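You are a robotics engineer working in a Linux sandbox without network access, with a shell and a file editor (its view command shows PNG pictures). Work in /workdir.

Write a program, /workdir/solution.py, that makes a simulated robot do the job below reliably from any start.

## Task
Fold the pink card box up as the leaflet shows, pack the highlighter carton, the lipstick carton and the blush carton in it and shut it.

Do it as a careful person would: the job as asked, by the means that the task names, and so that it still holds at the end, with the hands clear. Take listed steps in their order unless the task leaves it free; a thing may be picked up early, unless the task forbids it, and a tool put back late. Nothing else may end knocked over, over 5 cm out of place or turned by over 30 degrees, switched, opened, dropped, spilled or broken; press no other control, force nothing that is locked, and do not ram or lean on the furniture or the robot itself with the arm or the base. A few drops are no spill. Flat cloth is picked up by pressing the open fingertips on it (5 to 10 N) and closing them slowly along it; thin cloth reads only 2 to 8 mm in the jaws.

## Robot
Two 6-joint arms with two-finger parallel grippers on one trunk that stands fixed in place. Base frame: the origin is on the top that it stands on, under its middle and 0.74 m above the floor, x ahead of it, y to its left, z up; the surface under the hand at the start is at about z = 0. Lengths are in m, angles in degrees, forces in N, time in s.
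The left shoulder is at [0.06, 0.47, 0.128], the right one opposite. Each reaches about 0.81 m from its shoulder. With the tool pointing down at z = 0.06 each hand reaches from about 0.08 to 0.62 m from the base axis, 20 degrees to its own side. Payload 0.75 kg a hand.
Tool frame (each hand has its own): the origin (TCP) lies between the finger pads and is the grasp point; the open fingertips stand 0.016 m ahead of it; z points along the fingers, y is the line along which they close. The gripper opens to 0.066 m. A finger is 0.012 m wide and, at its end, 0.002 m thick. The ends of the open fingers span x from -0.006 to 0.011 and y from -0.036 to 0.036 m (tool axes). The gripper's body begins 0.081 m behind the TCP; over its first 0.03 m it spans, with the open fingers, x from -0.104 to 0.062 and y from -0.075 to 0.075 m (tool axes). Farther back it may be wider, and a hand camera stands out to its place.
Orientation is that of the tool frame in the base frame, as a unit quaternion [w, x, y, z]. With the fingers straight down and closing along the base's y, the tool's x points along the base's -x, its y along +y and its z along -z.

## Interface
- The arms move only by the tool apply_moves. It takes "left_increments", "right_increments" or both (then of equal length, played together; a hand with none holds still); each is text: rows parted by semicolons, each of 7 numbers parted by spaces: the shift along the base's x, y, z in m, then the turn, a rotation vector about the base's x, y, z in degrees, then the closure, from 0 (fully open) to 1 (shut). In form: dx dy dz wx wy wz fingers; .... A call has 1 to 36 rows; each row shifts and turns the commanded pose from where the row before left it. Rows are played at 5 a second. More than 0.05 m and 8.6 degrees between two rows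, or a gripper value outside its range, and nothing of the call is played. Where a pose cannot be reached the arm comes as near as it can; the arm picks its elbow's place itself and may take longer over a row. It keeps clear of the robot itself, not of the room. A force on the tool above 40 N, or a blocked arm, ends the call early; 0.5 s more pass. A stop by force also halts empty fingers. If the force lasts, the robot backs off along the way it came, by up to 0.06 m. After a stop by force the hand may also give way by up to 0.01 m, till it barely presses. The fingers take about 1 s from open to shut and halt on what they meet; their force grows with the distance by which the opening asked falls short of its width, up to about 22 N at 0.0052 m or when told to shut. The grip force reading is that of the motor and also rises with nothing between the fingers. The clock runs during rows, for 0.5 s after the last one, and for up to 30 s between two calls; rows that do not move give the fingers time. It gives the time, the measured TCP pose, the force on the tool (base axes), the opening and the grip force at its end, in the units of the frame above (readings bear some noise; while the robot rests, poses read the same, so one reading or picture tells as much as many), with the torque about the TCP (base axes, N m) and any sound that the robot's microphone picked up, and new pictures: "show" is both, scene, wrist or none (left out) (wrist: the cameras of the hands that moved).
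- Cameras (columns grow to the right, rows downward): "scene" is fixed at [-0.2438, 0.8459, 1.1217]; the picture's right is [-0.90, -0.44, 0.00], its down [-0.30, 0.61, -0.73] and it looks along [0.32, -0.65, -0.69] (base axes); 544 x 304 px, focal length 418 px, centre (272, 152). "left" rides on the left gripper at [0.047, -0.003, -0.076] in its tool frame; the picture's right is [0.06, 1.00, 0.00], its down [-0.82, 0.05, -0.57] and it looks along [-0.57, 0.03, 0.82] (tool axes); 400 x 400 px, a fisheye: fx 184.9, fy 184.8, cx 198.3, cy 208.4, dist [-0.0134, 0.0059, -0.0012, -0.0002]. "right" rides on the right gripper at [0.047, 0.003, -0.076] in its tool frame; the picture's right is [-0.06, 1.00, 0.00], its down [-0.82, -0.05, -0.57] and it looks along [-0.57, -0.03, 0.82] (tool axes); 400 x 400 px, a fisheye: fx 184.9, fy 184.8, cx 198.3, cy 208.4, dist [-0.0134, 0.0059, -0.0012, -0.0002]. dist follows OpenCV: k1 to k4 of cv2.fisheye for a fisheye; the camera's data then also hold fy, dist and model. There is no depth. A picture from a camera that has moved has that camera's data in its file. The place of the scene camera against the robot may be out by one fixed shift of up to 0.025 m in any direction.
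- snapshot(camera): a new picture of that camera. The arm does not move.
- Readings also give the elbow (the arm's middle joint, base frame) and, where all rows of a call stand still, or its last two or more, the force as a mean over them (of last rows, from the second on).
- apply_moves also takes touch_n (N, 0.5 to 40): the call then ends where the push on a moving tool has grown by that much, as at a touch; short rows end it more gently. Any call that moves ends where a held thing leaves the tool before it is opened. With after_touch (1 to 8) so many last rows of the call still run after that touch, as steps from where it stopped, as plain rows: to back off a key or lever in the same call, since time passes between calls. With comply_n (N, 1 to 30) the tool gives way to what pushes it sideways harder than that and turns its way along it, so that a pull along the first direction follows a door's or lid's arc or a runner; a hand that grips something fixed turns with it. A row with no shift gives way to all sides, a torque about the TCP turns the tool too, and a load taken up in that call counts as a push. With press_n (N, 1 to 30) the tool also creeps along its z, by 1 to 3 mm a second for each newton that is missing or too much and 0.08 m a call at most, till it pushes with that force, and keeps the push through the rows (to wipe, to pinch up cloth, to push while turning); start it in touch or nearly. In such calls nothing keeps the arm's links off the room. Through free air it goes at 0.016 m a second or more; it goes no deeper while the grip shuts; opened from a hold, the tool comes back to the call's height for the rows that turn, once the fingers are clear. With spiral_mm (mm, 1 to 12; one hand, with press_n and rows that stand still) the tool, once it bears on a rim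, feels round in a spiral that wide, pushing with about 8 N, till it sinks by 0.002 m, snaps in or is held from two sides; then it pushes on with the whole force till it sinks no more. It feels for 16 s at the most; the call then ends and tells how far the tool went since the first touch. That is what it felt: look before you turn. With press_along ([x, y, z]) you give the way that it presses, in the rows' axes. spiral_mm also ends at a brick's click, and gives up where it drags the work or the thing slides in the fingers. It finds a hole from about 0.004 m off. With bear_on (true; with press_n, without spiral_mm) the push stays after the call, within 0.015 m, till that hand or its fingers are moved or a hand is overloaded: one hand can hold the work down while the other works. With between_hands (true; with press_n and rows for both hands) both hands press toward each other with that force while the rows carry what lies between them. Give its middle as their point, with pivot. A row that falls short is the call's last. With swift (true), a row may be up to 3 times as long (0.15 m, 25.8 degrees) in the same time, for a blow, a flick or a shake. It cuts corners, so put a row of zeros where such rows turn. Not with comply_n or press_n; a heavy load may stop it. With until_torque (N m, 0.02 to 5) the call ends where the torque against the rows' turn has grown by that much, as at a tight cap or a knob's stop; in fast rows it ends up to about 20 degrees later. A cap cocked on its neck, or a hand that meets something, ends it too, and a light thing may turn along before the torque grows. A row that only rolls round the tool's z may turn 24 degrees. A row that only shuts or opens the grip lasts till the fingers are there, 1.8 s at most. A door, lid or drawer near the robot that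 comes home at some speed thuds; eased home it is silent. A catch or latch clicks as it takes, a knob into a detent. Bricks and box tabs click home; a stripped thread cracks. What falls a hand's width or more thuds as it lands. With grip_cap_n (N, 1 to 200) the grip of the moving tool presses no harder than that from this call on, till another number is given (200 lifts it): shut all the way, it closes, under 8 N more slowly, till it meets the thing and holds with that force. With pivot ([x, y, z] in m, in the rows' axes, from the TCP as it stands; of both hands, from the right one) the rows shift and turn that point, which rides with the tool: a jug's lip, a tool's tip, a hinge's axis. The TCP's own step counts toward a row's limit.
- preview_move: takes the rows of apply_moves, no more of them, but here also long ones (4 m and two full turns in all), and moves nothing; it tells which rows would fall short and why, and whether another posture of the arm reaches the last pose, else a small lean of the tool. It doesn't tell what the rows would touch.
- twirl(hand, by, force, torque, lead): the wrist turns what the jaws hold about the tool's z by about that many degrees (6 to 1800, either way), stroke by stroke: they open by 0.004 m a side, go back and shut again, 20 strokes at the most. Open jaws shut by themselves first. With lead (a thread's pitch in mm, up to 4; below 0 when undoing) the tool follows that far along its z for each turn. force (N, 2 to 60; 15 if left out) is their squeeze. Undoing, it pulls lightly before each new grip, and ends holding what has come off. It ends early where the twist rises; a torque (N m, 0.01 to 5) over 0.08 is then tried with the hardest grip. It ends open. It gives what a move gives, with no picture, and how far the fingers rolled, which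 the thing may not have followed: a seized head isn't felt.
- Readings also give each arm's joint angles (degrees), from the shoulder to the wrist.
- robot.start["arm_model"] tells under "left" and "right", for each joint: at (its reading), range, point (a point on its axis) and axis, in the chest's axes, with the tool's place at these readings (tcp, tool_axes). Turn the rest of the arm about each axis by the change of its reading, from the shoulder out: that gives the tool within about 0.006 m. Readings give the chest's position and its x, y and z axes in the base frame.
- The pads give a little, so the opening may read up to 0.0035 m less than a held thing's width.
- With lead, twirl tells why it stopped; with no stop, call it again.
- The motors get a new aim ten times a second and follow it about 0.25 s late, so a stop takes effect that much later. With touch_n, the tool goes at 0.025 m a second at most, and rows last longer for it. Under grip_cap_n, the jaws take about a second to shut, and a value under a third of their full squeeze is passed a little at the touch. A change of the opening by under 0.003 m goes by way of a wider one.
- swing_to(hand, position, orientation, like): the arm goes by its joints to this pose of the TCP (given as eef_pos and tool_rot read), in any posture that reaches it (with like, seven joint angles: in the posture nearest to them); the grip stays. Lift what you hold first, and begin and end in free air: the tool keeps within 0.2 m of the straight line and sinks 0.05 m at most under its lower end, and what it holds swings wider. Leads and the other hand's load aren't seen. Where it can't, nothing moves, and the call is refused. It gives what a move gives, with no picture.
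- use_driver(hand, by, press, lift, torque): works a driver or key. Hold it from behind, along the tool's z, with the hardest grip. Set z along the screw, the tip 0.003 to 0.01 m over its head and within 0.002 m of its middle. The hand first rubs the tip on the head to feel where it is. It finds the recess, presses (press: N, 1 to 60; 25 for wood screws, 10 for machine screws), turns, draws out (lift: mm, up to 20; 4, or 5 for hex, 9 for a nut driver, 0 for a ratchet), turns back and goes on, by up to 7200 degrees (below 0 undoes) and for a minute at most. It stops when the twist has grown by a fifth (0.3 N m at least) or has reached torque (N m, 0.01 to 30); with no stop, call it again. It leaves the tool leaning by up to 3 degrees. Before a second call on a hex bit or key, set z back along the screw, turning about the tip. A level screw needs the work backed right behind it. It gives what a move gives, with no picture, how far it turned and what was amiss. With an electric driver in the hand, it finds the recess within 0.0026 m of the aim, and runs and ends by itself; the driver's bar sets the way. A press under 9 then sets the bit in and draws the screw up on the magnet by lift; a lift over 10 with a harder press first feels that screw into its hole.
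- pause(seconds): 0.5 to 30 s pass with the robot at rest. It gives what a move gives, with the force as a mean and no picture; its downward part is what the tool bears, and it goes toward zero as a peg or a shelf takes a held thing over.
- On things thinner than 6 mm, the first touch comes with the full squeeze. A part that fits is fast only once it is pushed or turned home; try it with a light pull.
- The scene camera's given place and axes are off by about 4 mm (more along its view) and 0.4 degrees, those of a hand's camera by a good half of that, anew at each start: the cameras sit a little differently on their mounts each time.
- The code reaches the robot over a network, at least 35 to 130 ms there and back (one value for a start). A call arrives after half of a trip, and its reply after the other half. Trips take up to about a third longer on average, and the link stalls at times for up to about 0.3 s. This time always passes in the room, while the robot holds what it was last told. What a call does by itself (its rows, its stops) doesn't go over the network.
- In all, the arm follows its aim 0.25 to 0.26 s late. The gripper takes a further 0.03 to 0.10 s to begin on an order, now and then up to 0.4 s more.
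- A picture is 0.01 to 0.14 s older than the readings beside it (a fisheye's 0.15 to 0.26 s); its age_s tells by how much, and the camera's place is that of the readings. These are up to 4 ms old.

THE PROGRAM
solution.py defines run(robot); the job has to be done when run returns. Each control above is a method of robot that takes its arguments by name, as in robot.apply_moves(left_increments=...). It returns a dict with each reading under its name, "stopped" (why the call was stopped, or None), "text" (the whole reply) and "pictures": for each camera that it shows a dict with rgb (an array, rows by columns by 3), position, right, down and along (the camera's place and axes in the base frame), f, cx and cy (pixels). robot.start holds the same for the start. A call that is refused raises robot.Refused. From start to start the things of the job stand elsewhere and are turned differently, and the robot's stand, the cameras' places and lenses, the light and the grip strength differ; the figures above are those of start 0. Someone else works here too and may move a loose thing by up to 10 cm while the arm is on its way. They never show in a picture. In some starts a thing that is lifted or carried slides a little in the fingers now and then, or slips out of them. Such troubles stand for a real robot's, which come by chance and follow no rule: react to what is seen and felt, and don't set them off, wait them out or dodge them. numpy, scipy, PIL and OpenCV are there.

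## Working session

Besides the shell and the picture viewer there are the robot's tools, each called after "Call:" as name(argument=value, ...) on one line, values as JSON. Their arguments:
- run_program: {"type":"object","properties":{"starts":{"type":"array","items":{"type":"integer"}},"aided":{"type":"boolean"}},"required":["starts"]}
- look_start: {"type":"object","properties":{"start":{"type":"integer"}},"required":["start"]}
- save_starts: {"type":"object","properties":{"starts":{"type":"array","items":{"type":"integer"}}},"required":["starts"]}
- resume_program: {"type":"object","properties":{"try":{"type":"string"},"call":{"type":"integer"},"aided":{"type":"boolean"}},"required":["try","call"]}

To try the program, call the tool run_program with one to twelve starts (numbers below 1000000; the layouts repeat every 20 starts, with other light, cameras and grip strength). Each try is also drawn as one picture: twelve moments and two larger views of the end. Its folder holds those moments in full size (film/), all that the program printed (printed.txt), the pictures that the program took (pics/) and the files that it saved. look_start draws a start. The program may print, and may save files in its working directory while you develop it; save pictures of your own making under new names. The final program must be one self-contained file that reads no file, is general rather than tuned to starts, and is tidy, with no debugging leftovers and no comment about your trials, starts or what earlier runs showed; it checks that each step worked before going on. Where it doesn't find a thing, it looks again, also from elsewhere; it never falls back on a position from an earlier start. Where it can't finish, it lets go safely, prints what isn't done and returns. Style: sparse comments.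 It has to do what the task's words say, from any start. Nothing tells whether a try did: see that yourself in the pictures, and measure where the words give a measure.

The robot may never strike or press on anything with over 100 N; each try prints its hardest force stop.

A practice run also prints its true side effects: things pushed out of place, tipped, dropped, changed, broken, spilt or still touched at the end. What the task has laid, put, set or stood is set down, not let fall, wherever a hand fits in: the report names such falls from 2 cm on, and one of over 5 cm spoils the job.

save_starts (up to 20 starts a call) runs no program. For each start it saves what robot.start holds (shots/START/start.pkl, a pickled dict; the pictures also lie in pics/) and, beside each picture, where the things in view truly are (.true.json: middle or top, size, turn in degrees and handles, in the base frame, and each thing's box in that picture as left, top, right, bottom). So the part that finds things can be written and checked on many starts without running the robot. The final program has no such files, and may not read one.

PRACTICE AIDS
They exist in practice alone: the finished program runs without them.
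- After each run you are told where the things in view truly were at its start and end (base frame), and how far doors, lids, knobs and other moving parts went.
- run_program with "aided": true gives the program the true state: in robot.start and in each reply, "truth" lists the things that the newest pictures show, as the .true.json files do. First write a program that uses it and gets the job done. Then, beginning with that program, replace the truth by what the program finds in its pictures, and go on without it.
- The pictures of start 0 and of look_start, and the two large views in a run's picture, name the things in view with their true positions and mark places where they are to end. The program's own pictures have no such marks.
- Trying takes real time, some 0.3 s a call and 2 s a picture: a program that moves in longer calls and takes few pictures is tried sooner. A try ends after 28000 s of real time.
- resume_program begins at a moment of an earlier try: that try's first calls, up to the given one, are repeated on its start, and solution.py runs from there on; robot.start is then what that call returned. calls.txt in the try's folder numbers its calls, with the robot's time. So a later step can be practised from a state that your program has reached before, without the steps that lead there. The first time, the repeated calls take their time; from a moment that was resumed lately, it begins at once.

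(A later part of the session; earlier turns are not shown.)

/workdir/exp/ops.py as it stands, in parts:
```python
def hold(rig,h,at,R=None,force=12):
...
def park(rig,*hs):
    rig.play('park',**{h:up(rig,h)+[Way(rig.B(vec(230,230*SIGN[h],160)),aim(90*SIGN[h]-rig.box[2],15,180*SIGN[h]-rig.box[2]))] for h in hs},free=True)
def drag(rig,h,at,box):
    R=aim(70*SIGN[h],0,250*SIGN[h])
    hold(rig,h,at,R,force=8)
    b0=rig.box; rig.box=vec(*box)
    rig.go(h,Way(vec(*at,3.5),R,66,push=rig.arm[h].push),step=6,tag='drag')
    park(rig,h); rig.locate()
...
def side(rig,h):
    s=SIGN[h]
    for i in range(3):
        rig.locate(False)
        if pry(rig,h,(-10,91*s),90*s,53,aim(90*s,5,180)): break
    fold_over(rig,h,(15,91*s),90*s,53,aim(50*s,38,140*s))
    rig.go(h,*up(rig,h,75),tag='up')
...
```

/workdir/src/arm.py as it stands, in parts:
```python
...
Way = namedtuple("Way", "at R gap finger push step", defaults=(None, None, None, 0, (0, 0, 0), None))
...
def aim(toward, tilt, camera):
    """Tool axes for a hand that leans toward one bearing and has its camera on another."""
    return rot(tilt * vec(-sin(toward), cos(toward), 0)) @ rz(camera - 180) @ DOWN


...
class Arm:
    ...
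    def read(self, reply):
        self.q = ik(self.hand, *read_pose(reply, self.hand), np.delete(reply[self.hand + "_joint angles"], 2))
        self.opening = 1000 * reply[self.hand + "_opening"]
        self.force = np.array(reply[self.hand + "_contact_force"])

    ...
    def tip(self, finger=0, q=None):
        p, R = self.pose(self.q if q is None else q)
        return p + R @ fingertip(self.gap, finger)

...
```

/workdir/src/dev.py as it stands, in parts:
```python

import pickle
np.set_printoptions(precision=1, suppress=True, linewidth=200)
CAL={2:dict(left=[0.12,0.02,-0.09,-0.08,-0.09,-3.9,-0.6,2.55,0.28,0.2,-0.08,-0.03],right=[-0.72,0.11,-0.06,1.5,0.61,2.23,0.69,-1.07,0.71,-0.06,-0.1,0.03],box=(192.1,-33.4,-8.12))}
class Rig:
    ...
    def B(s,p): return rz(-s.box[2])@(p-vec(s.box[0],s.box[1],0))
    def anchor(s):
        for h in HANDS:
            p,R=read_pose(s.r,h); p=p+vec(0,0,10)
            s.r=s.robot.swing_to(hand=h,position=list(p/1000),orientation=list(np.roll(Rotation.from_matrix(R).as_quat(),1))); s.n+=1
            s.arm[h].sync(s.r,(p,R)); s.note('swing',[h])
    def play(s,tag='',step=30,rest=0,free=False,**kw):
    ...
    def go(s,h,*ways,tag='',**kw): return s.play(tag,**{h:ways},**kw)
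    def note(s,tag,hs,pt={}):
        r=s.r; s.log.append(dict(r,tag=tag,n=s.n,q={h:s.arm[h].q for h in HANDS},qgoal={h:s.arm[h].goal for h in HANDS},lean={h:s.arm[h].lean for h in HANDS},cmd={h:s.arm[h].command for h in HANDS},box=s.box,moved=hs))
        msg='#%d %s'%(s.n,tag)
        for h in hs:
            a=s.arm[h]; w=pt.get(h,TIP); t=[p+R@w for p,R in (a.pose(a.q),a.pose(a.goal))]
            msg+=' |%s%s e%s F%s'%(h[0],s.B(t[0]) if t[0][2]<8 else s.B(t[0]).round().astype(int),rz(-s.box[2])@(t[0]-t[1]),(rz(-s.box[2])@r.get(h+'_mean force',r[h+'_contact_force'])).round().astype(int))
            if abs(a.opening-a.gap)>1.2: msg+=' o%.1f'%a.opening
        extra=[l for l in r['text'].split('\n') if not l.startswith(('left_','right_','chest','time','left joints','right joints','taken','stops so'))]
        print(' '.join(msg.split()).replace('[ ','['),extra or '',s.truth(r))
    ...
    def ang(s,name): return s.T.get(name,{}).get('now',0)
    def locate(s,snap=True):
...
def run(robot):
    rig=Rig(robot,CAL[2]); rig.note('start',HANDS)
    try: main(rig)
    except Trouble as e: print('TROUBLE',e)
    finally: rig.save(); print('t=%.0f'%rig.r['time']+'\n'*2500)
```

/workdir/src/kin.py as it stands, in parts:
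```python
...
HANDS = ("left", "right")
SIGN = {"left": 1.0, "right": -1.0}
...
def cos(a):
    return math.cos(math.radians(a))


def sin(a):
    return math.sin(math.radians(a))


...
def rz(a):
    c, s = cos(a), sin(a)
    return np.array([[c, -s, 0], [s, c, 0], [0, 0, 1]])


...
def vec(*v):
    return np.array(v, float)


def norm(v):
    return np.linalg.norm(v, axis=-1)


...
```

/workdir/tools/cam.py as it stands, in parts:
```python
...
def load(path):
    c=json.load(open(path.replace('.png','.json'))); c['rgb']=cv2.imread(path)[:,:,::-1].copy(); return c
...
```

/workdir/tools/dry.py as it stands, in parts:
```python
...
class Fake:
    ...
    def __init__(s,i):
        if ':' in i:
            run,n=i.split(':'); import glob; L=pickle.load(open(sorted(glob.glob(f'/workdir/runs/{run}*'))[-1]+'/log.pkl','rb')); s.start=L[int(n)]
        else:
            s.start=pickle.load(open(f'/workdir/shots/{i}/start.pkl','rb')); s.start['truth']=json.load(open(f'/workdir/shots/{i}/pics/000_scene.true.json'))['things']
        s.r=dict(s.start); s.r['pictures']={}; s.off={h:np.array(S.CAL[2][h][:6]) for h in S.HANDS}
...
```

```bash
cd /workdir && ls v/ runs/013_start2 runs/013_start2/film && cat exp/e11.py tools/top.py && ./pr 0 220 | head -70
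```

```text
runs/013_start2:
calls.txt
film
film.png
log.pkl
pics
printed.txt
solution.py

runs/013_start2/film:
00_0s.png
01_20s.png
02_31s.png
03_48s.png
04_64s.png
05_81s.png
06_93s.png
07_108s.png
08_129s.png
09_153s.png
10_180s.png
11_190s.png

v/:
V.pkl
V2.pkl
a.png
b.png
c.png
mosaic.npy
truepose.npy
truth.txt
def pry(rig,h,hinge,out,length,R,name,want,top=30,gap=66,f=None):
    o=vec(cos(out),sin(out),0); c=vec(*hinge,1.2); f=np.sign(R[:,1]@o) if f is None else f; arm=rig.arm[h]
    def d(a): return o*cos(a)+Z*sin(a)
    def W(p,push=(0,0,0),step=None): return Way(p,R,gap,f,push,step)
    e=c+o*length
    rig.go(h,W(e+o*20+Z*60),W(e+o*20+Z*18,step=20),W(e+o*10+Z*4,step=6),tag='down',free=True)
    p=e+o*10+Z*4; base=arm.force[2]
    for i in range(12):
        p=p-np.clip(arm.tip(f)[2]-1.2,0.7,2.5)*(Z+0.7*o); rig.go(h,W(p),tag='_feel')
        if arm.force[2]>base+2.5 or rig.fake and p[2]<1: break
    p[:2]=(e-4*o)[:2]
    rig.go(h,W(p,step=3),tag='slide')
    if rig.fake: return
    z0=arm.tip(f)[2]
    for i in range(40):
        t=rig.B(arm.tip(f)); a=math.degrees(math.atan2(t[2]-z0,(t-c)@o)); F=rz(-rig.box[2])@arm.force
        if norm((t-c)[2]*Z+((t-c)@o)*o)<length-5: print('POPPED'); break
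        if a>top: break
        lack=want-F@d(a); inward=np.clip(lack/1.5,-1.5,2.5); rise=np.clip(2.5-lack/3,0.6*max(0,inward) if F[2]>2 else 0,2.5 if a<8 else 5)
        p=p-inward*d(a)+rise*d(a+90); rig.go(h,W(p),tag='pry'); print('  ^%.1f over %.1f'%(rig.ang(name),arm.tip(f)[2]-length*sin(rig.ang(name))))
    rig.go(h,W(c+(length+14)*d(a)+3*Z,step=5),W(e+o*20+Z*60),tag='off')
    return rig.ang(name)>4
def main(rig):
    rig.anchor()
    park(rig,*HANDS)
    R=aim(70,0,250)
    hold(rig,'left',(45,0),R,force=8)
    rig.box=vec(180,50,0)
    rig.go('left',Way(vec(45,0,3.5),R,66,push=rig.arm['left'].push),step=6,tag='drag')
    park(rig,'left'); rig.locate()
    for h in HANDS:
        s=SIGN[h]; o=OTHER[h]
        for x,y,L,name,V in ((0,91,53,' side',((6,18),(6,24))),(194,87.2,45.2,' lid wing',((14,20),(4,20)))):
            hold(rig,o,(x-10,-55*s),force=22)
            for tilt,want in V:
                rig.locate(False); print('VARIANT',tilt,want)
                if pry(rig,h,(x,y*s),90*s,L,aim(90*s,tilt,180),h+name,want): break
            rig.go(o,*up(rig,o))
        park(rig,h,o); rig.locate()
import sys; sys.path.insert(0,'tools')
from cam import *
half=[(-177,0),(-177,86),(-124,91),(-122,132),(-102,143),(102,143),(122,132),(123,88),(135,108),(173,132),(218,132),(236,88),(286,71),(286,0)]
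out=np.array(half+[(x,-y) for x,y in half[::-1]])/1000
st=[float(v) for v in sys.argv[1:4]]; a=np.radians(st[2]); W=out@np.array([[np.cos(a),np.sin(a)],[-np.sin(a),np.cos(a)]])+st[:2]
k=340; ims=[]
for i in range(20):
    c=load(f'shots/{i}/pics/000_scene.png'); m=warp(c,[0.75,0.5,0],[0,-1/k,0],[-1/k,0,0],k,int(0.8*k))[:,:,::-1].copy()
    px=lambda P:np.c_[(0.5-P[:,1])*k,(0.75-P[:,0])*k].round().astype(np.int32)
    cv2.polylines(m,[px(W)],True,(0,255,0),1)
    for x in (.4,.5,.6): cv2.polylines(m,[px(np.array([[x,.5],[x,-.5]]))],False,(255,0,0),1)
    cv2.putText(m,str(i),(5,20),0,0.6,(0,255,255),2); ims.append(m)
cv2.imwrite('v/a.png',np.vstack([np.hstack(ims[j:j+5]) for j in range(0,20,5)]))
runs/013_start2
#0 start |l[127 527 255] e[0. 0. 0.] F[0 0 -1] |r[252 -383 260] e[0. 0. 0.] F[0 0 0]  blus(242 -259 17 -7/0) lips(154 -261 19 -4/0) high(66 -263 17 7/0) pink(192 -33 1 -8/0)
#1 swing |l[126 526 259] e[0. 0. 0.] F[-5 -1 -4]  
#2 swing |r[251 -383 265] e[0. 0. 0.] F[-4 0 -4]  
#3 park |l[2 248 148] e[-0.8 1.4 -1.6] F[1 0 3] |r[62 -171 146] e[-0.4 -2. -3.5] F[1 1 3]  
#4 over |l[44 -1 16] e[-1. -1.1 0.9] F[1 -2 2]  
#5 hold |l[43.1 0.1 2. ] e[-1.9 0.1 -1.5] F[0 2 8]  
#6 bear |l[42.9 0.2 1.9] e[-2.1 0.2 -1.6] F[-2 4 9]  
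#7 drag |l[42.6 -2. 2.5] e[-2.4 -2. -1. ] F[2 -9 5]  pink(183 32 1 -6/0)
#8 park |l[50 160 149] e[0.1 -0. -1.5] F[4 -4 0]  
#9 snap scene  
box [183.   33.   -6.2]
#10 over |r[-11 -55 16] e[-0.7 -0. 0.3] F[0 1 2]  
#11 hold |r[-11.9 -55.4 4.3] e[-1.9 -0.4 0.8] F[0 3 20]  
#12 bear |r[-11.9 -55.4 4.2] e[-1.9 -0.4 0.7] F[1 0 21]  
#13 bear |r[-11.9 -55.4 4.2] e[-1.9 -0.4 0.7] F[-1 0 22]  
#14 bear |r[-11.9 -55.5 4.1] e[-1.9 -0.5 0.6] F[1 4 25]  
box [183.   33.   -6.5]
VARIANT 6 18
#15 down |l[-0.1 154.1 4.5] e[-0.1 0.1 -0.7] F[-2 5 0]  
#18 slide |l[1.5 145.2 0.5] e[1.5 5.2 -0.6] F[-3 11 9]  
#19 pry |l[1.5 143.6 0.5] e[1.5 6.1 -2.2] F[-3 9 1] ^0.1 over 0.4
#20 pry |l[1.5 143.5 0.4] e[1.5 8.5 -2.2] F[-4 12 4] ^0.0 over 0.4
#21 pry |l[1.6 143.5 0.4] e[1.6 11. -3.7] F[-5 13 3] ^0.1 over 0.3
#22 pry |l[2.3 143.1 0.5] e[2.3 13.1 -5.2] F[-4 15 1]  pink(184 33 1 -7/0) ^0.2 over 0.3
#23 pry |l[2.4 142.9 1.5] e[2.4 14.6 -5.8] F[-4 15 -1]  ls=1 ^1.2 over 0.4
#24 pry |l[3.5 142.1 2.4] e[3.5 16. -6.3] F[-4 17 -1]  ls=2 ^2.5 over 0.1
#25 pry |l[3.6 141.9 3.5] e[3.6 16.5 -7.3] F[-4 16 -3]  ls=4 ^3.6 over 0.2
#26 pry |l[3.7 141.5 5.2] e[3.7 17.7 -7.2] F[-3 15 -2]  ls=5 ^5.2 over 0.4
#27 pry |l[3.9 140.7 6.6] e[3.9 19. -7.2] F[-5 21 0]  pink(184 31 1 -7/0) ls=7 ^7.1 over 0.1
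#28 pry |l[4 141 8] e[3.8 17.6 -8. ] F[-2 11 -6]  ls=9 ^9.0 over 0.2
#29 pry |l[4 140 10] e[4. 19.9 -6.1] F[-6 23 1]  ls=11 ^10.6 over 0.2
#30 pry |l[4 140 11] e[4.3 18.7 -8.9] F[-3 15 -3]  ls=12 ^12.3 over 0.1
#31 pry |l[5 139 15] e[4.7 20.5 -6.6] F[-5 23 0]  ls=15 ^15.4 over 0.4
#32 pry |l[5 138 18] e[4.6 19.1 -7.6] F[-3 16 -2]  ls=20 ^19.6 over -0.2
#33 pry |l[5 137 20] e[4.9 20.7 -6. ] F[-5 24 3]  ls=22 ^21.7 over 0.0
#34 pry |l[5 135 25] e[4.9 19. -5.4] F[-4 17 1]  ls=28 ^27.5 over 0.2
#35 pry |l[5 134 26] e[4.8 20.2 -4.8] F[-6 22 6]  ls=29 ^29.3 over -0.1
#36 off |l[1 164 59] e[0.6 -0.3 -2. ] F[4 -4 -1]  ls=9
#37 |r[-11 -54 108] e[-0.9 1.2 -2.1] F[1 0 -4]  
#38 over |r[185 -57 17] e[1.3 -1.7 1.6] F[0 0 3]  
#39 hold |r[183.9 -55.7 3.6] e[-0.1 -0.7 0.1] F[-1 0 15]  
#40 bear |r[183.9 -55.7 3.6] e[-0.1 -0.7 0.1] F[-1 1 20]  
#41 bear |r[183.9 -55.7 3.5] e[-0.1 -0.7 0. ] F[0 2 24]  
box [185.  32.  -7.]
VARIANT 14 20
#42 down |l[194.3 141.4 6.3] e[0.3 -1. 1.1] F[-4 3 1]  
#48 slide |l[196.7 135.1 1. ] e[2.7 6.7 2.1] F[-8 8 7]  
#49 pry |l[196.9 131.8 0.9] e[2.9 5.9 0.5] F[-6 4 2] ^0.1 over 0.8
#50 pry |l[197.7 131.2 0.8] e[3.7 7.8 0.4] F[-6 9 3] ^0.1 over 0.7
#51 pry |l[198.5 131.6 0.8] e[4.5 10.6 -1.2] F[-7 9 1] ^0.0 over 0.8
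#52 pry |l[199. 131.3 0.8] e[5. 12.9 -1.2] F[-9 11 2] ^0.0 over 0.8
#53 pry |l[200.6 131.3 0.9] e[6.6 15.4 -2.6] F[-7 11 1] ^0.1 over 0.8
#54 pry |l[201.6 131.3 0.8] e[7.6 17.9 -2.7] F[-7 12 1] ^0.1 over 0.7
#55 pry |l[201.8 130.8 0.7] e[7.8 19.9 -2.8] F[-10 14 3] ^0.0 over 0.7
#56 pry |l[202.3 130.8 1.1] e[8.3 22.3 -3.9] F[-9 14 0] ^0.4 over 0.8
#57 pry |l[203. 130.5 1.3] e[9. 24.6 -4.4] F[-11 15 0] ^0.6 over 0.8
#58 pry |l[206.7 129.7 3.3] e[12.7 26.3 -3.2] F[-9 17 0]  pink(186 32 1 -7/0) ^0.9 over 2.6
#59 pry |l[206.9 129.7 3.4] e[12.9 28.1 -4.7] F[-10 17 0]  llw=1 ^1.1 over 2.5
#60 pry |l[207.4 130. 4.3] e[13.4 30.7 -5. ] F[-9 18 1]  pink(186 33 1 -8/0) llw=2 ^2.3 over 2.5
#61 pry |l[208. 129.3 7.1] e[14. 31.7 -3.9] F[-10 18 1]  llw=5 ^5.4 over 2.8
#62 pry |l[208.6 128.8 7.2] e[14.6 32.9 -5.2] F[-9 19 1] ^6.0 over 2.5
#63 pry |l[209 128 8] e[15.4 33.6 -5.8] F[-11 20 -1]  llw=8 ^7.9 over 2.2
#64 pry |l[210 128 11] e[16.1 34.1 -5. ] F[-11 19 1]  llw=12 ^11.5 over 2.3
#65 pry |l[211 127 13] e[17.2 35.2 -5.2] F[-10 20 1]  pink(188 34 1 -8/0) llw=13 ^13.0 over 2.5
#66 pry |l[211 127 14] e[17.3 35.6 -6.4] F[-8 18 0]  pink(188 34 1 -9/0) llw=15 ^14.6 over 2.3
#67 pry |l[212 126 16] e[18.4 36.7 -5.1] F[-12 20 2]  llw=17 ^17.1 over 2.6
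#68 pry |l[213 124 18] e[19.3 37. -5. ] F[-10 21 3]  llw=20 ^19.9 over 2.5
#69 pry |l[214 123 21] e[19.6 36.6 -4.2] F[-10 21 3]  llw=24 ^24.5 over 2.2
#70 pry |l[214 122 22] e[20.2 37.2 -4.7] F[-10 21 5]  llw=26 ^26.3 over 2.2
```

View /workdir/start0/pics/000_scene.png

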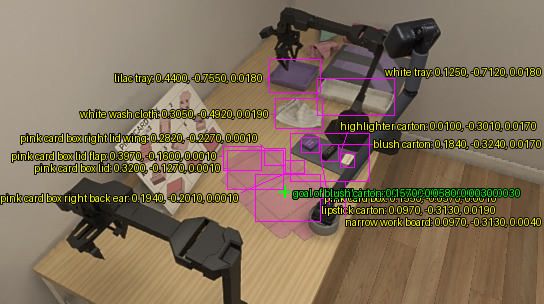

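```bash
cd /workdir && python3 - <<'E'
import re
s=open('src/dev.py').read()
s=s.replace("box=s.box,moved=hs))","box=s.box,moved=hs,state={h:copy.deepcopy(vars(s.arm[h])) for h in HANDS}))").replace("import pickle","import pickle,copy")
s=s.replace("    rig=Rig(robot,CAL[2]); rig.note('start',HANDS)\n","""    rig=Rig(robot,CAL[2])
    if STATE:
        rig.n,rig.box=STATE['n'],STATE['box']
        for h in HANDS: vars(rig.arm[h]).update(STATE['state'][h]); rig.arm[h].read(rig.r)
    rig.note('start',HANDS)
""")
open('src/dev.py','w').write(s)
open('mk','w').write('''#!/usr/bin/env python3
import sys,glob,pickle,numpy as np
a=sys.argv[1:]; st='None'
if ':' in a[0]:
    run,n=a.pop(0).split(':'); L=pickle.load(open(sorted(glob.glob(f'runs/{run}*'))[-1]+'/log.pkl','rb')); e=[e for e in L if e['n']==int(n)][-1]
    np.set_printoptions(precision=9); st=repr({k:e[k] for k in('n','box','state')}).replace('array(','np.array(')
open('solution.py','w').write(''.join(open(f).read() for f in ['src/kin.py','src/arm.py','src/dev.py']+[f'exp/{x}.py' for x in a])+'\\nSTATE='+st+'\\n')
''')
s=open('tools/dry.py').read()
s=s.replace("s.start=L[int(n)]","s.start=[e for e in L if e['n']==int(n)][-1]")
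open('tools/dry.py','w').write(s)
s=open('exp/ops.py').read()
s=s[:s.index('def drag')]+'''def drag(rig,h,at,*boxes,cam=None):
    R=aim(0,0,250*SIGN[h] if cam is None else cam)
    hold(rig,h,at,R,force=8)
    for box in boxes:
        rig.box=vec(*box)
        rig.go(h,Way(vec(*at,3.5),R,66,push=rig.arm[h].push),step=6,tag='drag')
    park(rig,h); rig.locate()
'''+s[s.index('def pry'):]
open('exp/ops.py','w').write(s)
E
cat > exp/e13.py <<'E'
def main(rig):
    rig.anchor()
    park(rig,*HANDS)
    drag(rig,'left',(45,0),(156,88,24))
    hold(rig,'right',(-15,-50),force=20)
    side(rig,'left')
    park(rig,*HANDS); rig.locate()
    hold(rig,'left',(-15,50),force=20)
    side(rig,'right')
    park(rig,*HANDS); rig.locate()
E
./mk ops e13 && python3 tools/dry.py 2
```

```text
#17 _behind |l[15. 158. 6.2] ['50 -14 163 78 31 -31; JUMP 21 low 32'] 
#18 fold |l[15 91 42] ['55 -11 149 63 32 -8; low 33'] 
#20 over |l[15 51 12] ['57 1 143 75 28 -21; low 38'] 
#21 press |l[15. 50.3 6.8] ['57 2 143 77 28 -23; low 33'] 
#22 back |l[15 116 34] ['54 -14 154 66 31 -13; low 38'] 
TROUBLE the left hand cannot reach [122. 128.  94.]
t=55
```

```bash
cd /workdir && cat > exp/ops.py <<'E'
def hold(rig,h,at,R=None,force=12):
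    s=SIGN[h]; R=aim(70*s,12,250*s) if R is None else R
    at=vec(*at,3.5); arm=rig.arm[h]
    rig.go(h,Way(at+100*Z,R,66),Way(at+12*Z,R,66,step=20),tag='_over',free=True)
    rig.go(h,Way(at,R,66,step=5),Way(at,R,66,push=-0.7*force*Z),tag='_hold')
    for i in range(3):
        lack=force+3-arm.force[2]
        if abs(lack)<3 or rig.fake: break
        rig.go(h,Way(push=arm.push-0.8*lack*Z),tag='_bear')
def up(rig,h,z=110):
    p=rig.B(rig.arm[h].tip(q=rig.arm[h].goal)); return [Way(p),Way(p+8*Z,step=4),Way(vec(p[0],p[1],max(z,p[2]+8)),step=20)]
def park(rig,*hs):
    rig.play('park',**{h:up(rig,h)+[Way(rig.B(vec(260,230*SIGN[h],160)),aim(90*SIGN[h]-rig.box[2],5,180*SIGN[h]-rig.box[2]))] for h in hs},free=True)
def drag(rig,h,at,*boxes,cam=None):
    R=aim(0,0,250*SIGN[h] if cam is None else cam)
    hold(rig,h,at,R,force=8)
    for box in boxes:
        rig.box=vec(*box)
        rig.go(h,Way(vec(*at,3.5),R,66,push=rig.arm[h].push),step=6,tag='drag')
    park(rig,h); rig.locate()
def crease(rig,h,hinge,out,length,cam,top=175,force=13,lean=14):
    o=vec(cos(out),sin(out),0); c=vec(*hinge,0); R=aim(out,5,cam); f=np.sign(R[:,1]@o); arm=rig.arm[h]
    def d(a): return o*cos(a)+Z*sin(a)
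    def W(p,push=(0,0,0),step=None,a=0): return Way(p,aim(out,np.interp(a,(50,130),(5,lean)),cam),np.interp(a,(50,130),(66,30)),f,push,step)
    e=c+o*length; p=e+o*11+Z*4
    rig.go(h,W(e+o*20+Z*100),W(e+o*20+Z*18,step=20),W(p,step=6),tag='_down',free=True)
    base=arm.force[2]
    for i in range(12):
        p=p-np.clip(arm.tip(f)[2]-0.8,0.8,2.5)*(Z+0.7*o); rig.go(h,W(p),tag='_feel')
        if arm.force[2]>base+2.5 or rig.fake and p[2]<1: break
    c[2]=p[2]; r=length-3
    rig.go(h,W(c+r*o,step=3),W(c+r*o,-force*o-2*Z),tag='push')
    for A in ((2,4,6,9,13,17),(22,28,34,42,50)):
        rig.go(h,*[W(c+r*d(a),-force*d(a)*min(1,(62-a)/40)+1.5*d(a+90)) for a in A],tag='lift')
    r=length*0.75; c[2]=1.2
    rig.go(h,*[W(c+r/sin(a)*d(a)-1.2*d(a+90),2*d(a+90),a=a) for a in (60,70,80,90)],tag='fold')
    for A in ((100,110,120,130,140,150),(160,168)):
        rig.go(h,*[W(c+r*d(a)-1.2*d(a+90),3*d(a+90),a=a) for a in A],tag='over')
    rig.go(h,W(c+r*d(top)-1.2*d(top+90),6*d(top+90),step=2,a=top),rest=2,tag='press')
    rig.go(h,*[W(c+r*d(a)-2*d(a+90),a=top) for a in range(160,70,-15)],W(c+o*12+r*Z,a=top),W(c+o*12+70*Z,a=90),tag='back')
def side(rig,h):
    s=SIGN[h]
    for i in range(3):
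        rig.locate(False)
        crease(rig,h,(15,91*s),90*s,53,180)
        if rig.fake or rig.ang(h+' side')>5: break
def ear(rig,h,s,e,cam):
    R=aim(90*s,4,cam); f=-np.sign(R[1,1])*s; c=vec(62.8*e,91*s,30)
    def W(a,r=42,**k): return Way(c+r*vec(e*cos(a),-s*sin(a),0),R,66,f,**k)
    w=W(-33,48)
    rig.go(h,w._replace(at=w.at+60*Z),w._replace(step=15),tag='_ear',free=True)
    rig.go(h,*[W(a) for a in range(-15,91,15)],tag='ear')
    rig.go(h,*[W(a) for a in range(105,136,15)],tag='ear')
    R=aim(0,0,cam); p=vec(32*e,90*s,28)
    rig.go(h,Way(p,R,36),Way(p,R,0),rest=3,tag='pinch')
    rig.go(h,Way(p,R,30),Way(p+50*Z,R,30,step=10),tag='out')
def front(rig,h):
    for i in range(3):
        rig.locate(False)
E
cat > exp/e13.py <<'E'
def main(rig):
    rig.anchor()
    park(rig,*HANDS)
    drag(rig,'left',(45,0),(156,88,24))
    hold(rig,'right',(-15,-55),force=20)
    side(rig,'left')
    park(rig,*HANDS); rig.locate()
    hold(rig,'left',(-15,48),force=20)
    side(rig,'right')
    park(rig,*HANDS); rig.locate()
    drag(rig,'left',(0,0),(190,75,45),(225,60,62),(275,25,94),cam=135)
    hold(rig,'left',(90,0),aim(0,12,150),force=15)
    for s in (1,-1): rig.locate(False); ear(rig,'right',s,-1,0)
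    park(rig,*HANDS); rig.locate()
    hold(rig,'right',(-100,0),aim(180,12,-30),force=15)
    for s in (1,-1): rig.locate(False); ear(rig,'left',s,1,180)
    park(rig,*HANDS); rig.locate()
E
./mk ops e13 && python3 tools/dry.py 2
```

```text
#18 over |l[15 57 22] ['75 1 128 -3 36 106; NEAR 23 l_rail r_fish '] 
#19 over |l[15 52 11] ['75 3 128 -3 34 106; NEAR 17 l_rail r_fish '] 
#20 press |l[15. 51.5 5.9] ['75 4 128 -3 33 106; NEAR 17 l_rail r_fish '] 
#21 back |l[15 103 71] ['75 -8 127 -2 51 105; NEAR 17 l_rail r_fish '] 
TROUBLE the left hand cannot reach [123. 126. 104.]
t=49
```

```bash
cd /workdir && sed -i "s/hold(rig,'left',(-15,48),force=20)/hold(rig,'left',(-15,35),aim(45,12,225),force=20)/" exp/e13.py && ./mk ops e13 && python3 tools/dry.py 2
```

```text
#18 over |l[15 57 22] ['75 1 128 -3 36 106; NEAR 23 l_rail r_fish '] 
#19 over |l[15 52 11] ['75 3 128 -3 34 106; NEAR 17 l_rail r_fish '] 
#20 press |l[15. 51.5 5.9] ['75 4 128 -3 33 106; NEAR 17 l_rail r_fish '] 
#21 back |l[15 103 71] ['75 -8 127 -2 51 105; NEAR 17 l_rail r_fish '] 
#31 lift |r[15 -123 39] ['72 31 77 2 67 43; NEAR 22 l_rail r_rail '] 
#32 fold |r[15 -92 41] ['72 32 75 5 64 42; NEAR 18 l_rail r_fa '] 
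#33 over |r[15 -57 22] ['73 35 75 9 58 41; NEAR 4 l_rail r_fa '] 
#34 over |r[15 -52 11] ['73 36 74 9 57 41; NEAR 1 l_rail r_fa '] 
#35 press |r[15. -51.5 5.9] ['73 37 74 9 57 41; NEAR 0 l_rail r_rail '] 
#36 back |r[15 -103 71] ['71 28 75 5 68 42; NEAR 1 l_rail r_fa '] 
TROUBLE the left hand cannot reach [151. 120.  90.]
t=137
```

```bash
cd /workdir && cat > exp/e13.py <<'E'
def main(rig):
    rig.anchor()
    park(rig,*HANDS)
    drag(rig,'left',(45,0),(156,88,24),cam=180)
    hold(rig,'left',(10,75),aim(90,12,230),force=20)
    side(rig,'right')
    park(rig,*HANDS); rig.locate()
    hold(rig,'right',(0,-50),aim(-90,12,100),force=20)
    side(rig,'left')
    park(rig,*HANDS); rig.locate()
    drag(rig,'left',(0,0),(190,75,45),(225,60,62),(275,25,94),cam=135)
    hold(rig,'left',(90,0),aim(0,12,150),force=15)
    for s in (1,-1): rig.locate(False); ear(rig,'right',s,-1,0)
    park(rig,*HANDS); rig.locate()
    hold(rig,'right',(-100,0),aim(180,12,30),force=15)
    for s in (1,-1): rig.locate(False); ear(rig,'left',s,1,180)
    park(rig,*HANDS); rig.locate()
E
./mk ops e13 && python3 tools/dry.py 2
```

```text
#33 over |l[15 57 22] ['75 1 128 -3 36 106; NEAR 13 l_rail r_fish '] 
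#34 over |l[15 52 11] ['75 3 128 -3 34 106; NEAR 2 l_rail r_fish '] 
#35 press |l[15. 51.5 5.9] ['75 4 128 -3 33 106; NEAR 2 l_rail r_fish '] 
#36 back |l[15 103 71] ['75 -8 127 -2 51 105; NEAR 3 l_rail r_fish '] 
TROUBLE the left hand cannot reach [151. 120.  90.]
t=133
```

```bash
cd /workdir && sed -i "s/hold(rig,'right',(0,-50),aim(-90,12,100)/hold(rig,'right',(-5,-50),aim(-90,12,115)/" exp/e13.py && ./mk ops e13 && python3 tools/dry.py 2 v | tail -12
```

```text
#52 out |r[-32 90 78] ['74 25 80 -1 73 158; '] 
#53 _ear |r[-103 -117 30] ['46 46 51 1 83 129; '] 
#54 ear |r[-63 -49 30] ['54 42 60 1 78 137; '] 
#55 ear |r[-33 -61 30] ['55 50 44 1 86 138; '] 
#56 pinch |r[-32 -90 28] ['57 47 51 -1 80 140; '] 
#57 out |r[-32 -90 78] ['57 46 43 -1 89 140; '] 
#58 park |l[206 1 160] |r[-253 33 160] ['47 -9 111 3 75 50; 48 -10 111 2 74 44; '] 
#59 snap scene  
#60 _over |r[-100 0 16] ['57 20 101 8 47 104; '] 
#61 _hold |r[-100. 0. 3.5] ['57 22 102 8 45 104; '] 
TROUBLE the left hand cannot reach [151. 120.  90.]
t=133
```

```bash
cd /workdir && cat > exp/e13.py <<'E'
def main(rig):
    rig.anchor()
    park(rig,*HANDS)
    drag(rig,'left',(45,0),(156,88,24),cam=180)
    hold(rig,'left',(10,75),aim(90,12,230),force=20)
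    side(rig,'right')
    park(rig,*HANDS); rig.locate()
    hold(rig,'right',(-5,-50),aim(-90,12,115),force=20)
    side(rig,'left')
    for e in (1,-1): rig.locate(False); ear(rig,'left',1,e,180)
    park(rig,*HANDS); rig.locate()
    hold(rig,'left',(0,40),aim(90,12,230),force=15)
    for e in (1,-1): rig.locate(False); ear(rig,'right',-1,e,180)
    park(rig,*HANDS); rig.locate()
    drag(rig,'left',(0,0),(190,75,45),(225,60,62),(275,25,94),cam=135)
E
./mk ops e13 && python3 tools/dry.py 2
```

```text
#33 over |l[15 57 22] ['75 1 128 -3 36 106; NEAR 24 l_rail r_fish '] 
#34 over |l[15 52 11] ['75 3 128 -3 34 106; NEAR 19 l_rail r_fish '] 
#35 press |l[15. 51.5 5.9] ['75 4 128 -3 33 106; NEAR 18 l_rail r_fish '] 
#36 back |l[15 103 71] ['75 -8 127 -2 51 105; NEAR 20 l_rail r_fish '] 
#52 ear |r[63 -49 30] ['69 41 62 1 72 41; NEAR 17 l_rail r_rail '] 
#53 ear |r[33 -61 30] ['70 34 74 1 67 42; NEAR 18 l_rail r_rail '] 
#54 pinch |r[32 -90 28] ['72 37 69 -1 72 45; NEAR 17 l_rail r_rail '] 
#55 out |r[32 -90 78] ['72 34 63 -1 80 45; NEAR 17 l_rail r_rail '] 
t=149
```

Call:
run_program(starts=[2], aided=true)

```text
start 2: the program ran to its end; ended at 43 s after 22 calls; force stops 1, the hardest at 40 N; side effects: order box left side is still touched; picture: runs/014_start2/film.png
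truly, at the start (base frame, m): pink card box middle [0.192, -0.033, 0.001], turned -98.0 degrees; highlighter carton middle [0.066, -0.263, 0.017], turned -83.0 degrees; pink card box inside top [0.194, -0.034, 0.003], turned -98.0 degrees; lipstick carton middle [0.154, -0.261, 0.019], turned -94.0 degrees; blush carton middle [0.242, -0.259, 0.017], turned -97.0 degrees; white wash cloth middle [0.305, -0.442, 0.019], its own corners [[0.378, -0.394, 0.003], [0.371, -0.505, 0.003], [0.236, -0.401, 0.003], [0.378, -0.367, 0.013]], 36% lying open; lilac tray middle [0.44, -0.705, 0.018], turned -90.0 degrees; pink card box right lid wing middle [0.358, -0.165, 0.001], turned to 0.0 degrees (shut 90.0, open 0.0); narrow work board middle [0.154, -0.261, 0.004], turned -89.0 degrees; pink card box right back ear middle [0.266, -0.162, 0.001], turned to 0.0 degrees (shut 90.0, open 0.0); white tray middle [0.125, -0.662, 0.018], turned -90.0 degrees
truly, at the end (base frame, m): pink card box middle [0.162, 0.091, 0.001], turned -82.0 degrees; highlighter carton middle [0.066, -0.263, 0.017], turned -83.0 degrees; pink card box inside top [0.163, 0.092, 0.003], turned -82.0 degrees; lipstick carton middle [0.154, -0.261, 0.019], turned -94.0 degrees; blush carton middle [0.242, -0.259, 0.017], turned -97.0 degrees; pink card box left side middle [0.146, 0.208, 0.001], turned to 0.0 degrees (shut 90.0, open 0.0); pink card box right side middle [0.178, -0.025, 0.002], turned to 0.6 degrees (shut 90.0, open 0.0); pink card box right back ear middle [0.268, -0.013, 0.002], turned to -0.0 degrees (shut 90.0, open 0.0); pink card box left back ear middle [0.237, 0.22, 0.001], turned to 0.2 degrees (shut 90.0, open 0.0); pink card box left front ear middle [0.055, 0.195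, 0.001], turned to 0.2 degrees (shut 90.0, open 0.0); pink card box back wall middle [0.253, 0.104, 0.001], turned to 0.0 degrees (shut 90.0, open 0.0); pink card box right front ear middle [0.087, -0.037, 0.002], turned to 1.2 degrees (shut 90.0, open 0.0); pink card box front wall middle [0.071, 0.079, 0.001], turned to 0.0 degrees (shut 90.0, open 0.0); pink card box wall top middle [0.042, 0.075, 0.001], turned to 0.0 degrees (shut 90.0, open 0.0); pink card box right lid wing middle [0.357, 0.01, 0.001], turned to 0.1 degrees (shut 90.0, open 0.0); pink card box inner wall middle [0.014, 0.071, 0.001], turned to 0.0 degrees (shut 90.0, open 0.0)
truly, parts that move: pink card box right lid wing turns from 90 (shut) to 0 (open) degrees: 0 at the start, 0 to 0.1 on the way, 0.1 at the end; pink card box right back ear turns from 90 (shut) to 0 (open) degrees: 0 at the start, 0 to 0.1 on the way, -0 at the end; pink card box right side turns from 90 (shut) to 0 (open) degrees: -0 at the start, -0 to 0.6 on the way, 0.6 at the end; pink card box left side turns from 90 (shut) to 0 (open) degrees: -0 at the start, -0 to 7.4 on the way, 0 at the end; pink card box left back ear turns from 90 (shut) to 0 (open) degrees: 0 at the start, 0 to 0.2 on the way, 0.2 at the end; pink card box back wall turns from 90 (shut) to 0 (open) degrees: -0 at the start, -0 to 2 on the way, 0 at the end; pink card box left front ear turns from 90 (shut) to 0 (open) degrees: -0 at the start, -0 to 0.2 on the way, 0.2 at the end; pink card box lid turns from 90 (shut) to 0 (open) degrees: -0 at the start, -0 to -0 on the way, -0 at the end
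```

```bash
cd /workdir && ./pr 0 220
```

```text
runs/014_start2
#0 start |l[127 527 255] e[0. 0. 0.] F[0 0 -1] |r[252 -383 260] e[0. 0. 0.] F[0 0 0]  blus(242 -259 17 -7/0) lips(154 -261 19 -4/0) high(66 -263 17 7/0) pink(192 -33 1 -8/0)
#1 swing |l[126 526 259] e[0. 0. 0.] F[-5 -1 -4]  
#2 swing |r[251 -383 265] e[0. 0. 0.] F[-4 0 -4]  
#3 park |l[30 272 158] e[-0.4 1.6 -1.7] F[1 0 2] |r[96 -186 158] e[0.8 -0.5 -2. ] F[1 1 3]  
#7 drag |l[45. -0.7 2.8] e[-0. -0.7 -0.7] F[-1 -8 5]  pink(147 83 1 -1/0)
#8 park |l[152 88 159] e[-0.6 0.9 -0.6] F[1 -5 2]  
#9 snap scene  
box [147.   84.   -0.7]
box [148.   80.   -0.6]
#19 push |r[15.7 -143.6 1. ] e[0.7 -2.6 1.4] F[1 -20 4]  pink(149 80 1 0/0)
#20 lift |r[16.7 -142.6 7.4] e[1.7 -3.8 -6.8] F[1 -14 -5]  pink(149 81 4 0/2) ls=2
#21 lift |r[25 -137 31] e[9.9 -14.2 -7. ] F[-2 -24 2]  pink(152 84 13 2/7) ls=7 bw=2 llw=2
#22 fold |r[48 -127 32] e[32.6 -34.3 -9.3] F[1 2 -1] o54.6 ['stopped in row 4 (right hand): the force on the tool passed its limit at 40 N (the readings are from after the stop); the commanded pose is now the measured on
TROUBLE stopped
t=43
```

```bash
cd /workdir && python3 - <<'E'
s=open('exp/ops.py').read()
s='''def hold(rig,force,**spots):
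    S={h:(vec(*at,3),R) for h,(at,R) in spots.items()}
    rig.play('_over',**{h:[Way(at+100*Z,R,0),Way(at+12*Z,R,0,step=20)] for h,(at,R) in S.items()},free=True)
    rig.play('_hold',**{h:[Way(at,R,0,step=5),Way(at,R,0,push=-0.7*force*Z)] for h,(at,R) in S.items()})
    for i in range(3):
        lack={h:force+3-rig.arm[h].force[2] for h in S}
        if max(map(abs,lack.values()))<3 or rig.fake: break
        rig.play('_bear',**{h:[Way(push=rig.arm[h].push-0.8*lack[h]*Z)] for h in S})
'''+s[s.index('def up'):s.index('def drag')]+'''def drag(rig,*boxes):
    S={h:((20,112*SIGN[h]),aim(0,0,180)) for h in HANDS}
    hold(rig,5,**S)
    for box in boxes:
        W={h:[] for h in HANDS}; b0=rig.box; n=int(max(norm(box[:2]-b0[:2])/6,abs(box[2]-b0[2])/2))+1
        for k in np.arange(1,n+1)/n:
            b=k*(box-b0)
            for h,(at,R) in S.items(): W[h].append(Way(rz(-b0[2])@vec(b[0],b[1],0)+rz(b[2])@vec(*at,3),rz(b[2])@R,0,push=rig.arm[h].push))
        rig.play('drag',**W,rest=1); rig.box=vec(*box)
    park(rig,*HANDS); rig.locate()
def carry(rig,h,at,cam,*boxes):
    R=aim(0,0,cam); at=vec(*at,32)
    rig.go(h,Way(at+60*Z,R,44),Way(at,R,44,step=12),tag='_straddle',free=True)
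    rig.go(h,Way(at,R,0),rest=2,tag='grip')
    for box in boxes:
        rig.box=vec(*box); rig.go(h,Way(at,R,0),step=12,tag='carry')
    rig.go(h,Way(at,R,30),rest=1,tag='_open')
    park(rig,h); rig.locate()
'''+s[s.index('def crease'):]
open('exp/ops.py','w').write(s)
E
cat > exp/e13.py <<'E'
def main(rig):
    rig.anchor()
    park(rig,*HANDS)
    drag(rig,(160,75,20))
    hold(rig,20,left=((10,35),aim(90,18,230)))
    side(rig,'right')
    park(rig,*HANDS); rig.locate()
    hold(rig,20,right=((0,-38),aim(-90,18,115)))
    side(rig,'left')
    for e in (1,-1): rig.locate(False); ear(rig,'left',1,e,180)
    park(rig,*HANDS); rig.locate()
    hold(rig,15,left=((0,38),aim(90,18,230)))
    for e in (1,-1): rig.locate(False); ear(rig,'right',-1,e,180)
    park(rig,*HANDS); rig.locate()
    carry(rig,'right',(0,-91),180,(190,75,45),(225,60,62),(270,25,90))
E
./mk ops e13 && python3 tools/dry.py 2
```

```text
#18 over |r[15 -57 22] ['72 31 80 8 55 44; NEAR 16 l_rail r_rail '] 
#19 over |r[15 -52 11] ['73 33 80 8 54 45; NEAR 10 l_rail r_rail '] 
#20 press |r[15. -51.5 5.9] ['73 34 80 8 54 44; NEAR 8 l_rail r_rail '] 
#21 back |r[15 -103 71] ['71 25 81 5 65 45; NEAR 10 l_rail r_rail '] 
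#33 over |l[15 57 22] ['73 3 125 -1 37 99; NEAR 20 l_rail r_fish '] 
#34 over |l[15 52 11] ['73 5 125 -1 35 99; NEAR 15 l_rail r_fish '] 
#35 press |l[15. 51.5 5.9] ['73 6 125 -1 34 99; NEAR 14 l_rail r_fish '] 
#36 back |l[15 103 71] ['74 -5 124 0 51 98; NEAR 15 l_rail r_fish '] 
TROUBLE the right hand cannot reach [361.  25.  92.]
t=144
```

```bash
cd /workdir && sed -i "s/carry(rig,'right',(0,-91),180/carry(rig,'left',(0,91),0/" exp/e13.py && sed -i "s/lean=14/lean=19/" exp/ops.py && ./mk ops e13 && python3 tools/dry.py 2
```

```text
#18 over |r[15 -57 22] ['71 29 85 13 50 40; NEAR 24 l_rail r_rail '] 
#19 over |r[15 -52 11] ['71 31 85 14 48 40; NEAR 18 l_rail r_rail '] 
#20 press |r[15. -51.5 5.9] ['71 31 85 14 48 39; NEAR 16 l_rail r_rail '] 
#21 back |r[15 -103 71] ['70 24 83 7 62 44; NEAR 19 l_rail r_rail '] 
#34 over |l[15 52 11] ['74 3 129 -2 28 100; NEAR 21 l_rail r_fish '] 
#35 press |l[15. 51.5 5.9] ['74 4 129 -2 27 100; NEAR 19 l_rail r_fish '] 
#36 back |l[15 103 71] ['74 -7 126 -1 48 99; NEAR 21 l_rail r_fish '] 
t=152
```

Call:
run_program(starts=[2], aided=true)

```text
start 2: the program ran to its end; ended at 166 s after 75 calls; force stops 0; side effects: none; picture: runs/015_start2/film.png
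truly, at the start (base frame, m): pink card box middle [0.192, -0.033, 0.001], turned -98.0 degrees; highlighter carton middle [0.066, -0.263, 0.017], turned -83.0 degrees; pink card box inside top [0.194, -0.034, 0.003], turned -98.0 degrees; lipstick carton middle [0.154, -0.261, 0.019], turned -94.0 degrees; blush carton middle [0.242, -0.259, 0.017], turned -97.0 degrees; white wash cloth middle [0.305, -0.442, 0.019], its own corners [[0.378, -0.394, 0.003], [0.371, -0.505, 0.003], [0.236, -0.401, 0.003], [0.378, -0.367, 0.013]], 36% lying open; lilac tray middle [0.44, -0.705, 0.018], turned -90.0 degrees; pink card box right lid wing middle [0.358, -0.165, 0.001], turned to 0.0 degrees (shut 90.0, open 0.0); narrow work board middle [0.154, -0.261, 0.004], turned -89.0 degrees; pink card box right back ear middle [0.266, -0.162, 0.001], turned to 0.0 degrees (shut 90.0, open 0.0); white tray middle [0.125, -0.662, 0.018], turned -90.0 degrees
truly, at the end (base frame, m): pink card box middle [0.171, 0.042, 0.001], turned -83.0 degrees; highlighter carton middle [0.066, -0.263, 0.017], turned -83.0 degrees; pink card box inside top [0.173, 0.042, 0.003], turned -83.0 degrees; lipstick carton middle [0.154, -0.261, 0.019], turned -94.0 degrees; blush carton middle [0.242, -0.259, 0.017], turned -97.0 degrees; pink card box left back ear middle [0.248, 0.169, 0.006], turned to 0.1 degrees (shut 90.0, open 0.0); pink card box left lid wing middle [0.34, 0.17, 0.001], turned to 0.0 degrees (shut 90.0, open 0.0); narrow work board middle [0.154, -0.261, 0.004], turned -89.0 degrees; pink card box left side middle [0.158, 0.159, 0.006], turned to 9.9 degrees (shut 90.0, open 0.0); pink card box right back ear middle [0.276, -0.064, 0.005], turned to 0.1 degrees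 (shut 90.0, open 0.0); pink card box right side middle [0.185, -0.074, 0.005], turned to 7.9 degrees (shut 90.0, open 0.0); pink card box back wall middle [0.263, 0.053, 0.001], turned to 0.0 degrees (shut 90.0, open 0.0); pink card box lid middle [0.35, 0.063, 0.001], turned to -0.0 degrees (shut 90.0, open 0.0); white wash cloth middle [0.305, -0.442, 0.019], its own corners [[0.378, -0.394, 0.003], [0.371, -0.505, 0.003], [0.236, -0.401, 0.003], [0.378, -0.367, 0.013]], 36% lying open; pink card box left front ear middle [0.066, 0.148, 0.006], turned to 0.1 degrees (shut 90.0, open 0.0); pink card box right lid wing middle [0.365, -0.043, 0.001], turned to 0.0 degrees (shut 90.0, open 0.0)
truly, parts that move: pink card box right lid wing turns from 90 (shut) to 0 (open) degrees: 0 at the start, 0 to 0 on the way, 0 at the end; pink card box right back ear turns from 90 (shut) to 0 (open) degrees: 0 at the start, 0 to 0.1 on the way, 0.1 at the end; pink card box right side turns from 90 (shut) to 0 (open) degrees: -0 at the start, -0 to 7.9 on the way, 7.9 at the end; pink card box left side turns from 90 (shut) to 0 (open) degrees: -0 at the start, -0 to 12.4 on the way, 9.9 at the end; pink card box left back ear turns from 90 (shut) to 0 (open) degrees: 0 at the start, 0 to 0.1 on the way, 0.1 at the end; pink card box back wall turns from 90 (shut) to 0 (open) degrees: -0 at the start, -0 to 0.1 on the way, 0 at the end; pink card box left front ear turns from 90 (shut) to 0 (open) degrees: -0 at the start, -0 to 0.1 on the way, 0.1 at the end; pink card box lid turns from 90 (shut) to 0 (open) degrees: -0 at the start, -0.1 to -0 on the way, -0 at the end
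```

```bash
cd /workdir && ./pr 0 220
```

```text
runs/015_start2
#0 start |l[127 527 255] e[0. 0. 0.] F[0 0 -1] |r[252 -383 260] e[0. 0. 0.] F[0 0 0]  blus(242 -259 17 -7/0) lips(154 -261 19 -4/0) high(66 -263 17 7/0) pink(192 -33 1 -8/0)
#1 swing |l[126 526 259] e[0. 0. 0.] F[-5 -1 -4]  
#2 swing |r[251 -383 265] e[0. 0. 0.] F[-4 0 -4]  
#3 park |l[29 271 158] e[-0.8 0.3 -2.1] F[1 -1 2] |r[97 -188 157] e[1.6 -2.6 -3. ] F[1 1 3]  
#7 drag |l[-80.6 212. 1.5] e[1.6 1. -1.5] F[3 -5 -2] |r[23.9 13.7 3.3] e[0.6 0.3 0.3] F[-1 -7 1]  pink(170 43 1 7/0)
#8 park |l[147 112 158] e[0.1 0.3 -2.3] F[-3 4 -2] |r[-10 -320 160] e[0. 0.7 -0.4] F[5 3 1]  
#9 snap scene  
box [170.   43.    6.6]
box [171.   43.    6.7]
#18 push |r[16.3 -143.8 0.9] e[1.3 -2.8 2. ] F[-4 -24 6]  
#19 lift |r[16.7 -143.1 6.8] e[1.7 -4.3 -6.7] F[1 -13 -4]  rs=7
#20 lift |r[12 -120 36] e[-2.8 2.9 -1.5] F[-1 -5 0]  rs=8
#21 fold |r[12 -90 39] e[-3. 1.9 -2.4] F[3 7 -1]  
#22 over |r[12 -57 20] e[-2.7 0.5 -1.7] F[-3 -6 1]  
#23 over |r[13 -53 9] e[-1.8 -0.3 -1.2] F[-2 -6 2]  
#24 press |r[12.9 -51.3 3.8] e[-2.1 0.2 -2.1] F[1 1 5]  
#25 back |r[15 -103 72] e[-0.3 0.1 1. ] F[-2 -6 -1]  
#26 park |l[110 176 159] e[-0.4 0.3 -1. ] F[0 0 -4] |r[56 -284 159] e[-1. -2.8 -0.9] F[2 3 -2]  
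#27 snap scene  
box [171.   43.    6.8]
box [171.   43.    6.8]
#34 push |l[15.2 142.5 0.5] e[0.2 1.5 -0.2] F[0 17 4]  
#35 lift |l[15 141 12] e[0.2 2.3 -3.7] F[0 11 -4]  ls=12
#36 lift |l[15 122 38] e[-0.1 -1.5 -0.8] F[-1 4 -1]  ls=10
#37 fold |l[15 92 40] e[0.2 0.1 -0.6] F[2 -6 -2]  
#38 over |l[14 57 21] e[-0.8 -0.6 -1.3] F[-1 4 1]  
#39 over |l[15 53 8] e[0.4 1. -2.5] F[0 4 1]  
#40 press |l[14.6 52. 3.1] e[-0.4 0.5 -2.8] F[1 -1 4]  
#41 back |l[16 103 70] e[0.8 0.3 -0.7] F[-1 6 -2]  
box [171.   42.    6.7]
#43 ear |l[63 49 28] e[0. 0.2 -1.7] F[3 -6 -2]  
#44 ear |l[33 60 28] e[0.3 -0.9 -1.5] F[2 -6 -1]  
#45 pinch |l[32 90 27] e[0.3 -0.4 -0.5] F[-1 4 0]  
#46 out |l[32 90 78] e[-0.1 0.2 -0.4] F[0 -1 -4]  
box [171.   42.    6.8]
#48 ear |l[-62 49 29] e[0.9 0.3 -1.2] F[0 4 1]  
#49 ear |l[-33 60 30] e[0.1 -1. -0.4] F[-1 -6 -1]  
#50 pinch |l[-32 88 27] e[0. -1.9 -0.6] F[0 3 0]  
#51 out |l[-32 90 79] e[-0.3 -0.4 0.7] F[0 1 -4]  
#52 park |l[111 176 160] e[0.4 -0.5 0.1] F[1 -2 -3] |r[56 -279 158] e[-0.7 1.2 -1.9] F[4 3 0]  
#53 snap scene  
box [171.   43.    6.5]
box [171.   42.    6.6]
#57 ear |r[63 -49 26] e[-0.1 -0.1 -4.3] F[5 8 -1]  
#58 ear |r[33 -62 27] e[-0. -0.8 -2.6] F[4 6 -2]  
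#59 pinch |r[34 -89 29] e[1.8 1.4 0.6] F[-1 -3 1]  
#60 out |r[33 -90 76] e[0.6 0. -2.5] F[1 0 -3]  
box [171.   42.    6.6]
#62 ear |r[-62 -48 30] e[1.2 0.8 -0.5] F[-1 -7 0]  
#63 ear |r[-33 -61 27] e[0.5 -0.2 -3.4] F[2 7 -1]  
#64 pinch |r[-31 -88 29] e[0.9 1.7 0.6] F[-1 -3 0]  
#65 out |r[-32 -89 76] e[0.3 0.9 -1.6] F[0 2 -4]  
#66 park |l[111 177 160] e[1. 0.9 0.3] F[1 -1 -3] |r[57 -282 160] e[0. -2. 0.1] F[3 3 0]  
#67 snap scene  
box [171.   42.    6.7]
#69 grip |l[0 91 31] e[0.4 -0.5 -1.1] F[0 -1 2]  
#70 carry |l[1 90 32] e[0.8 -0.5 0.1] F[-3 -6 -1]  
#71 carry |l[2 89 33] e[1.9 -1.9 0.7] F[4 3 -1]  
#72 carry |l[2 89 34] e[1.8 -2.4 1.7] F[6 3 -1]  
#74 park |l[206 11 160] e[0.8 1.1 -0.5] F[-4 -3 2]  
#75 snap scene  
box [171.   42.    6.7]
t=165
```

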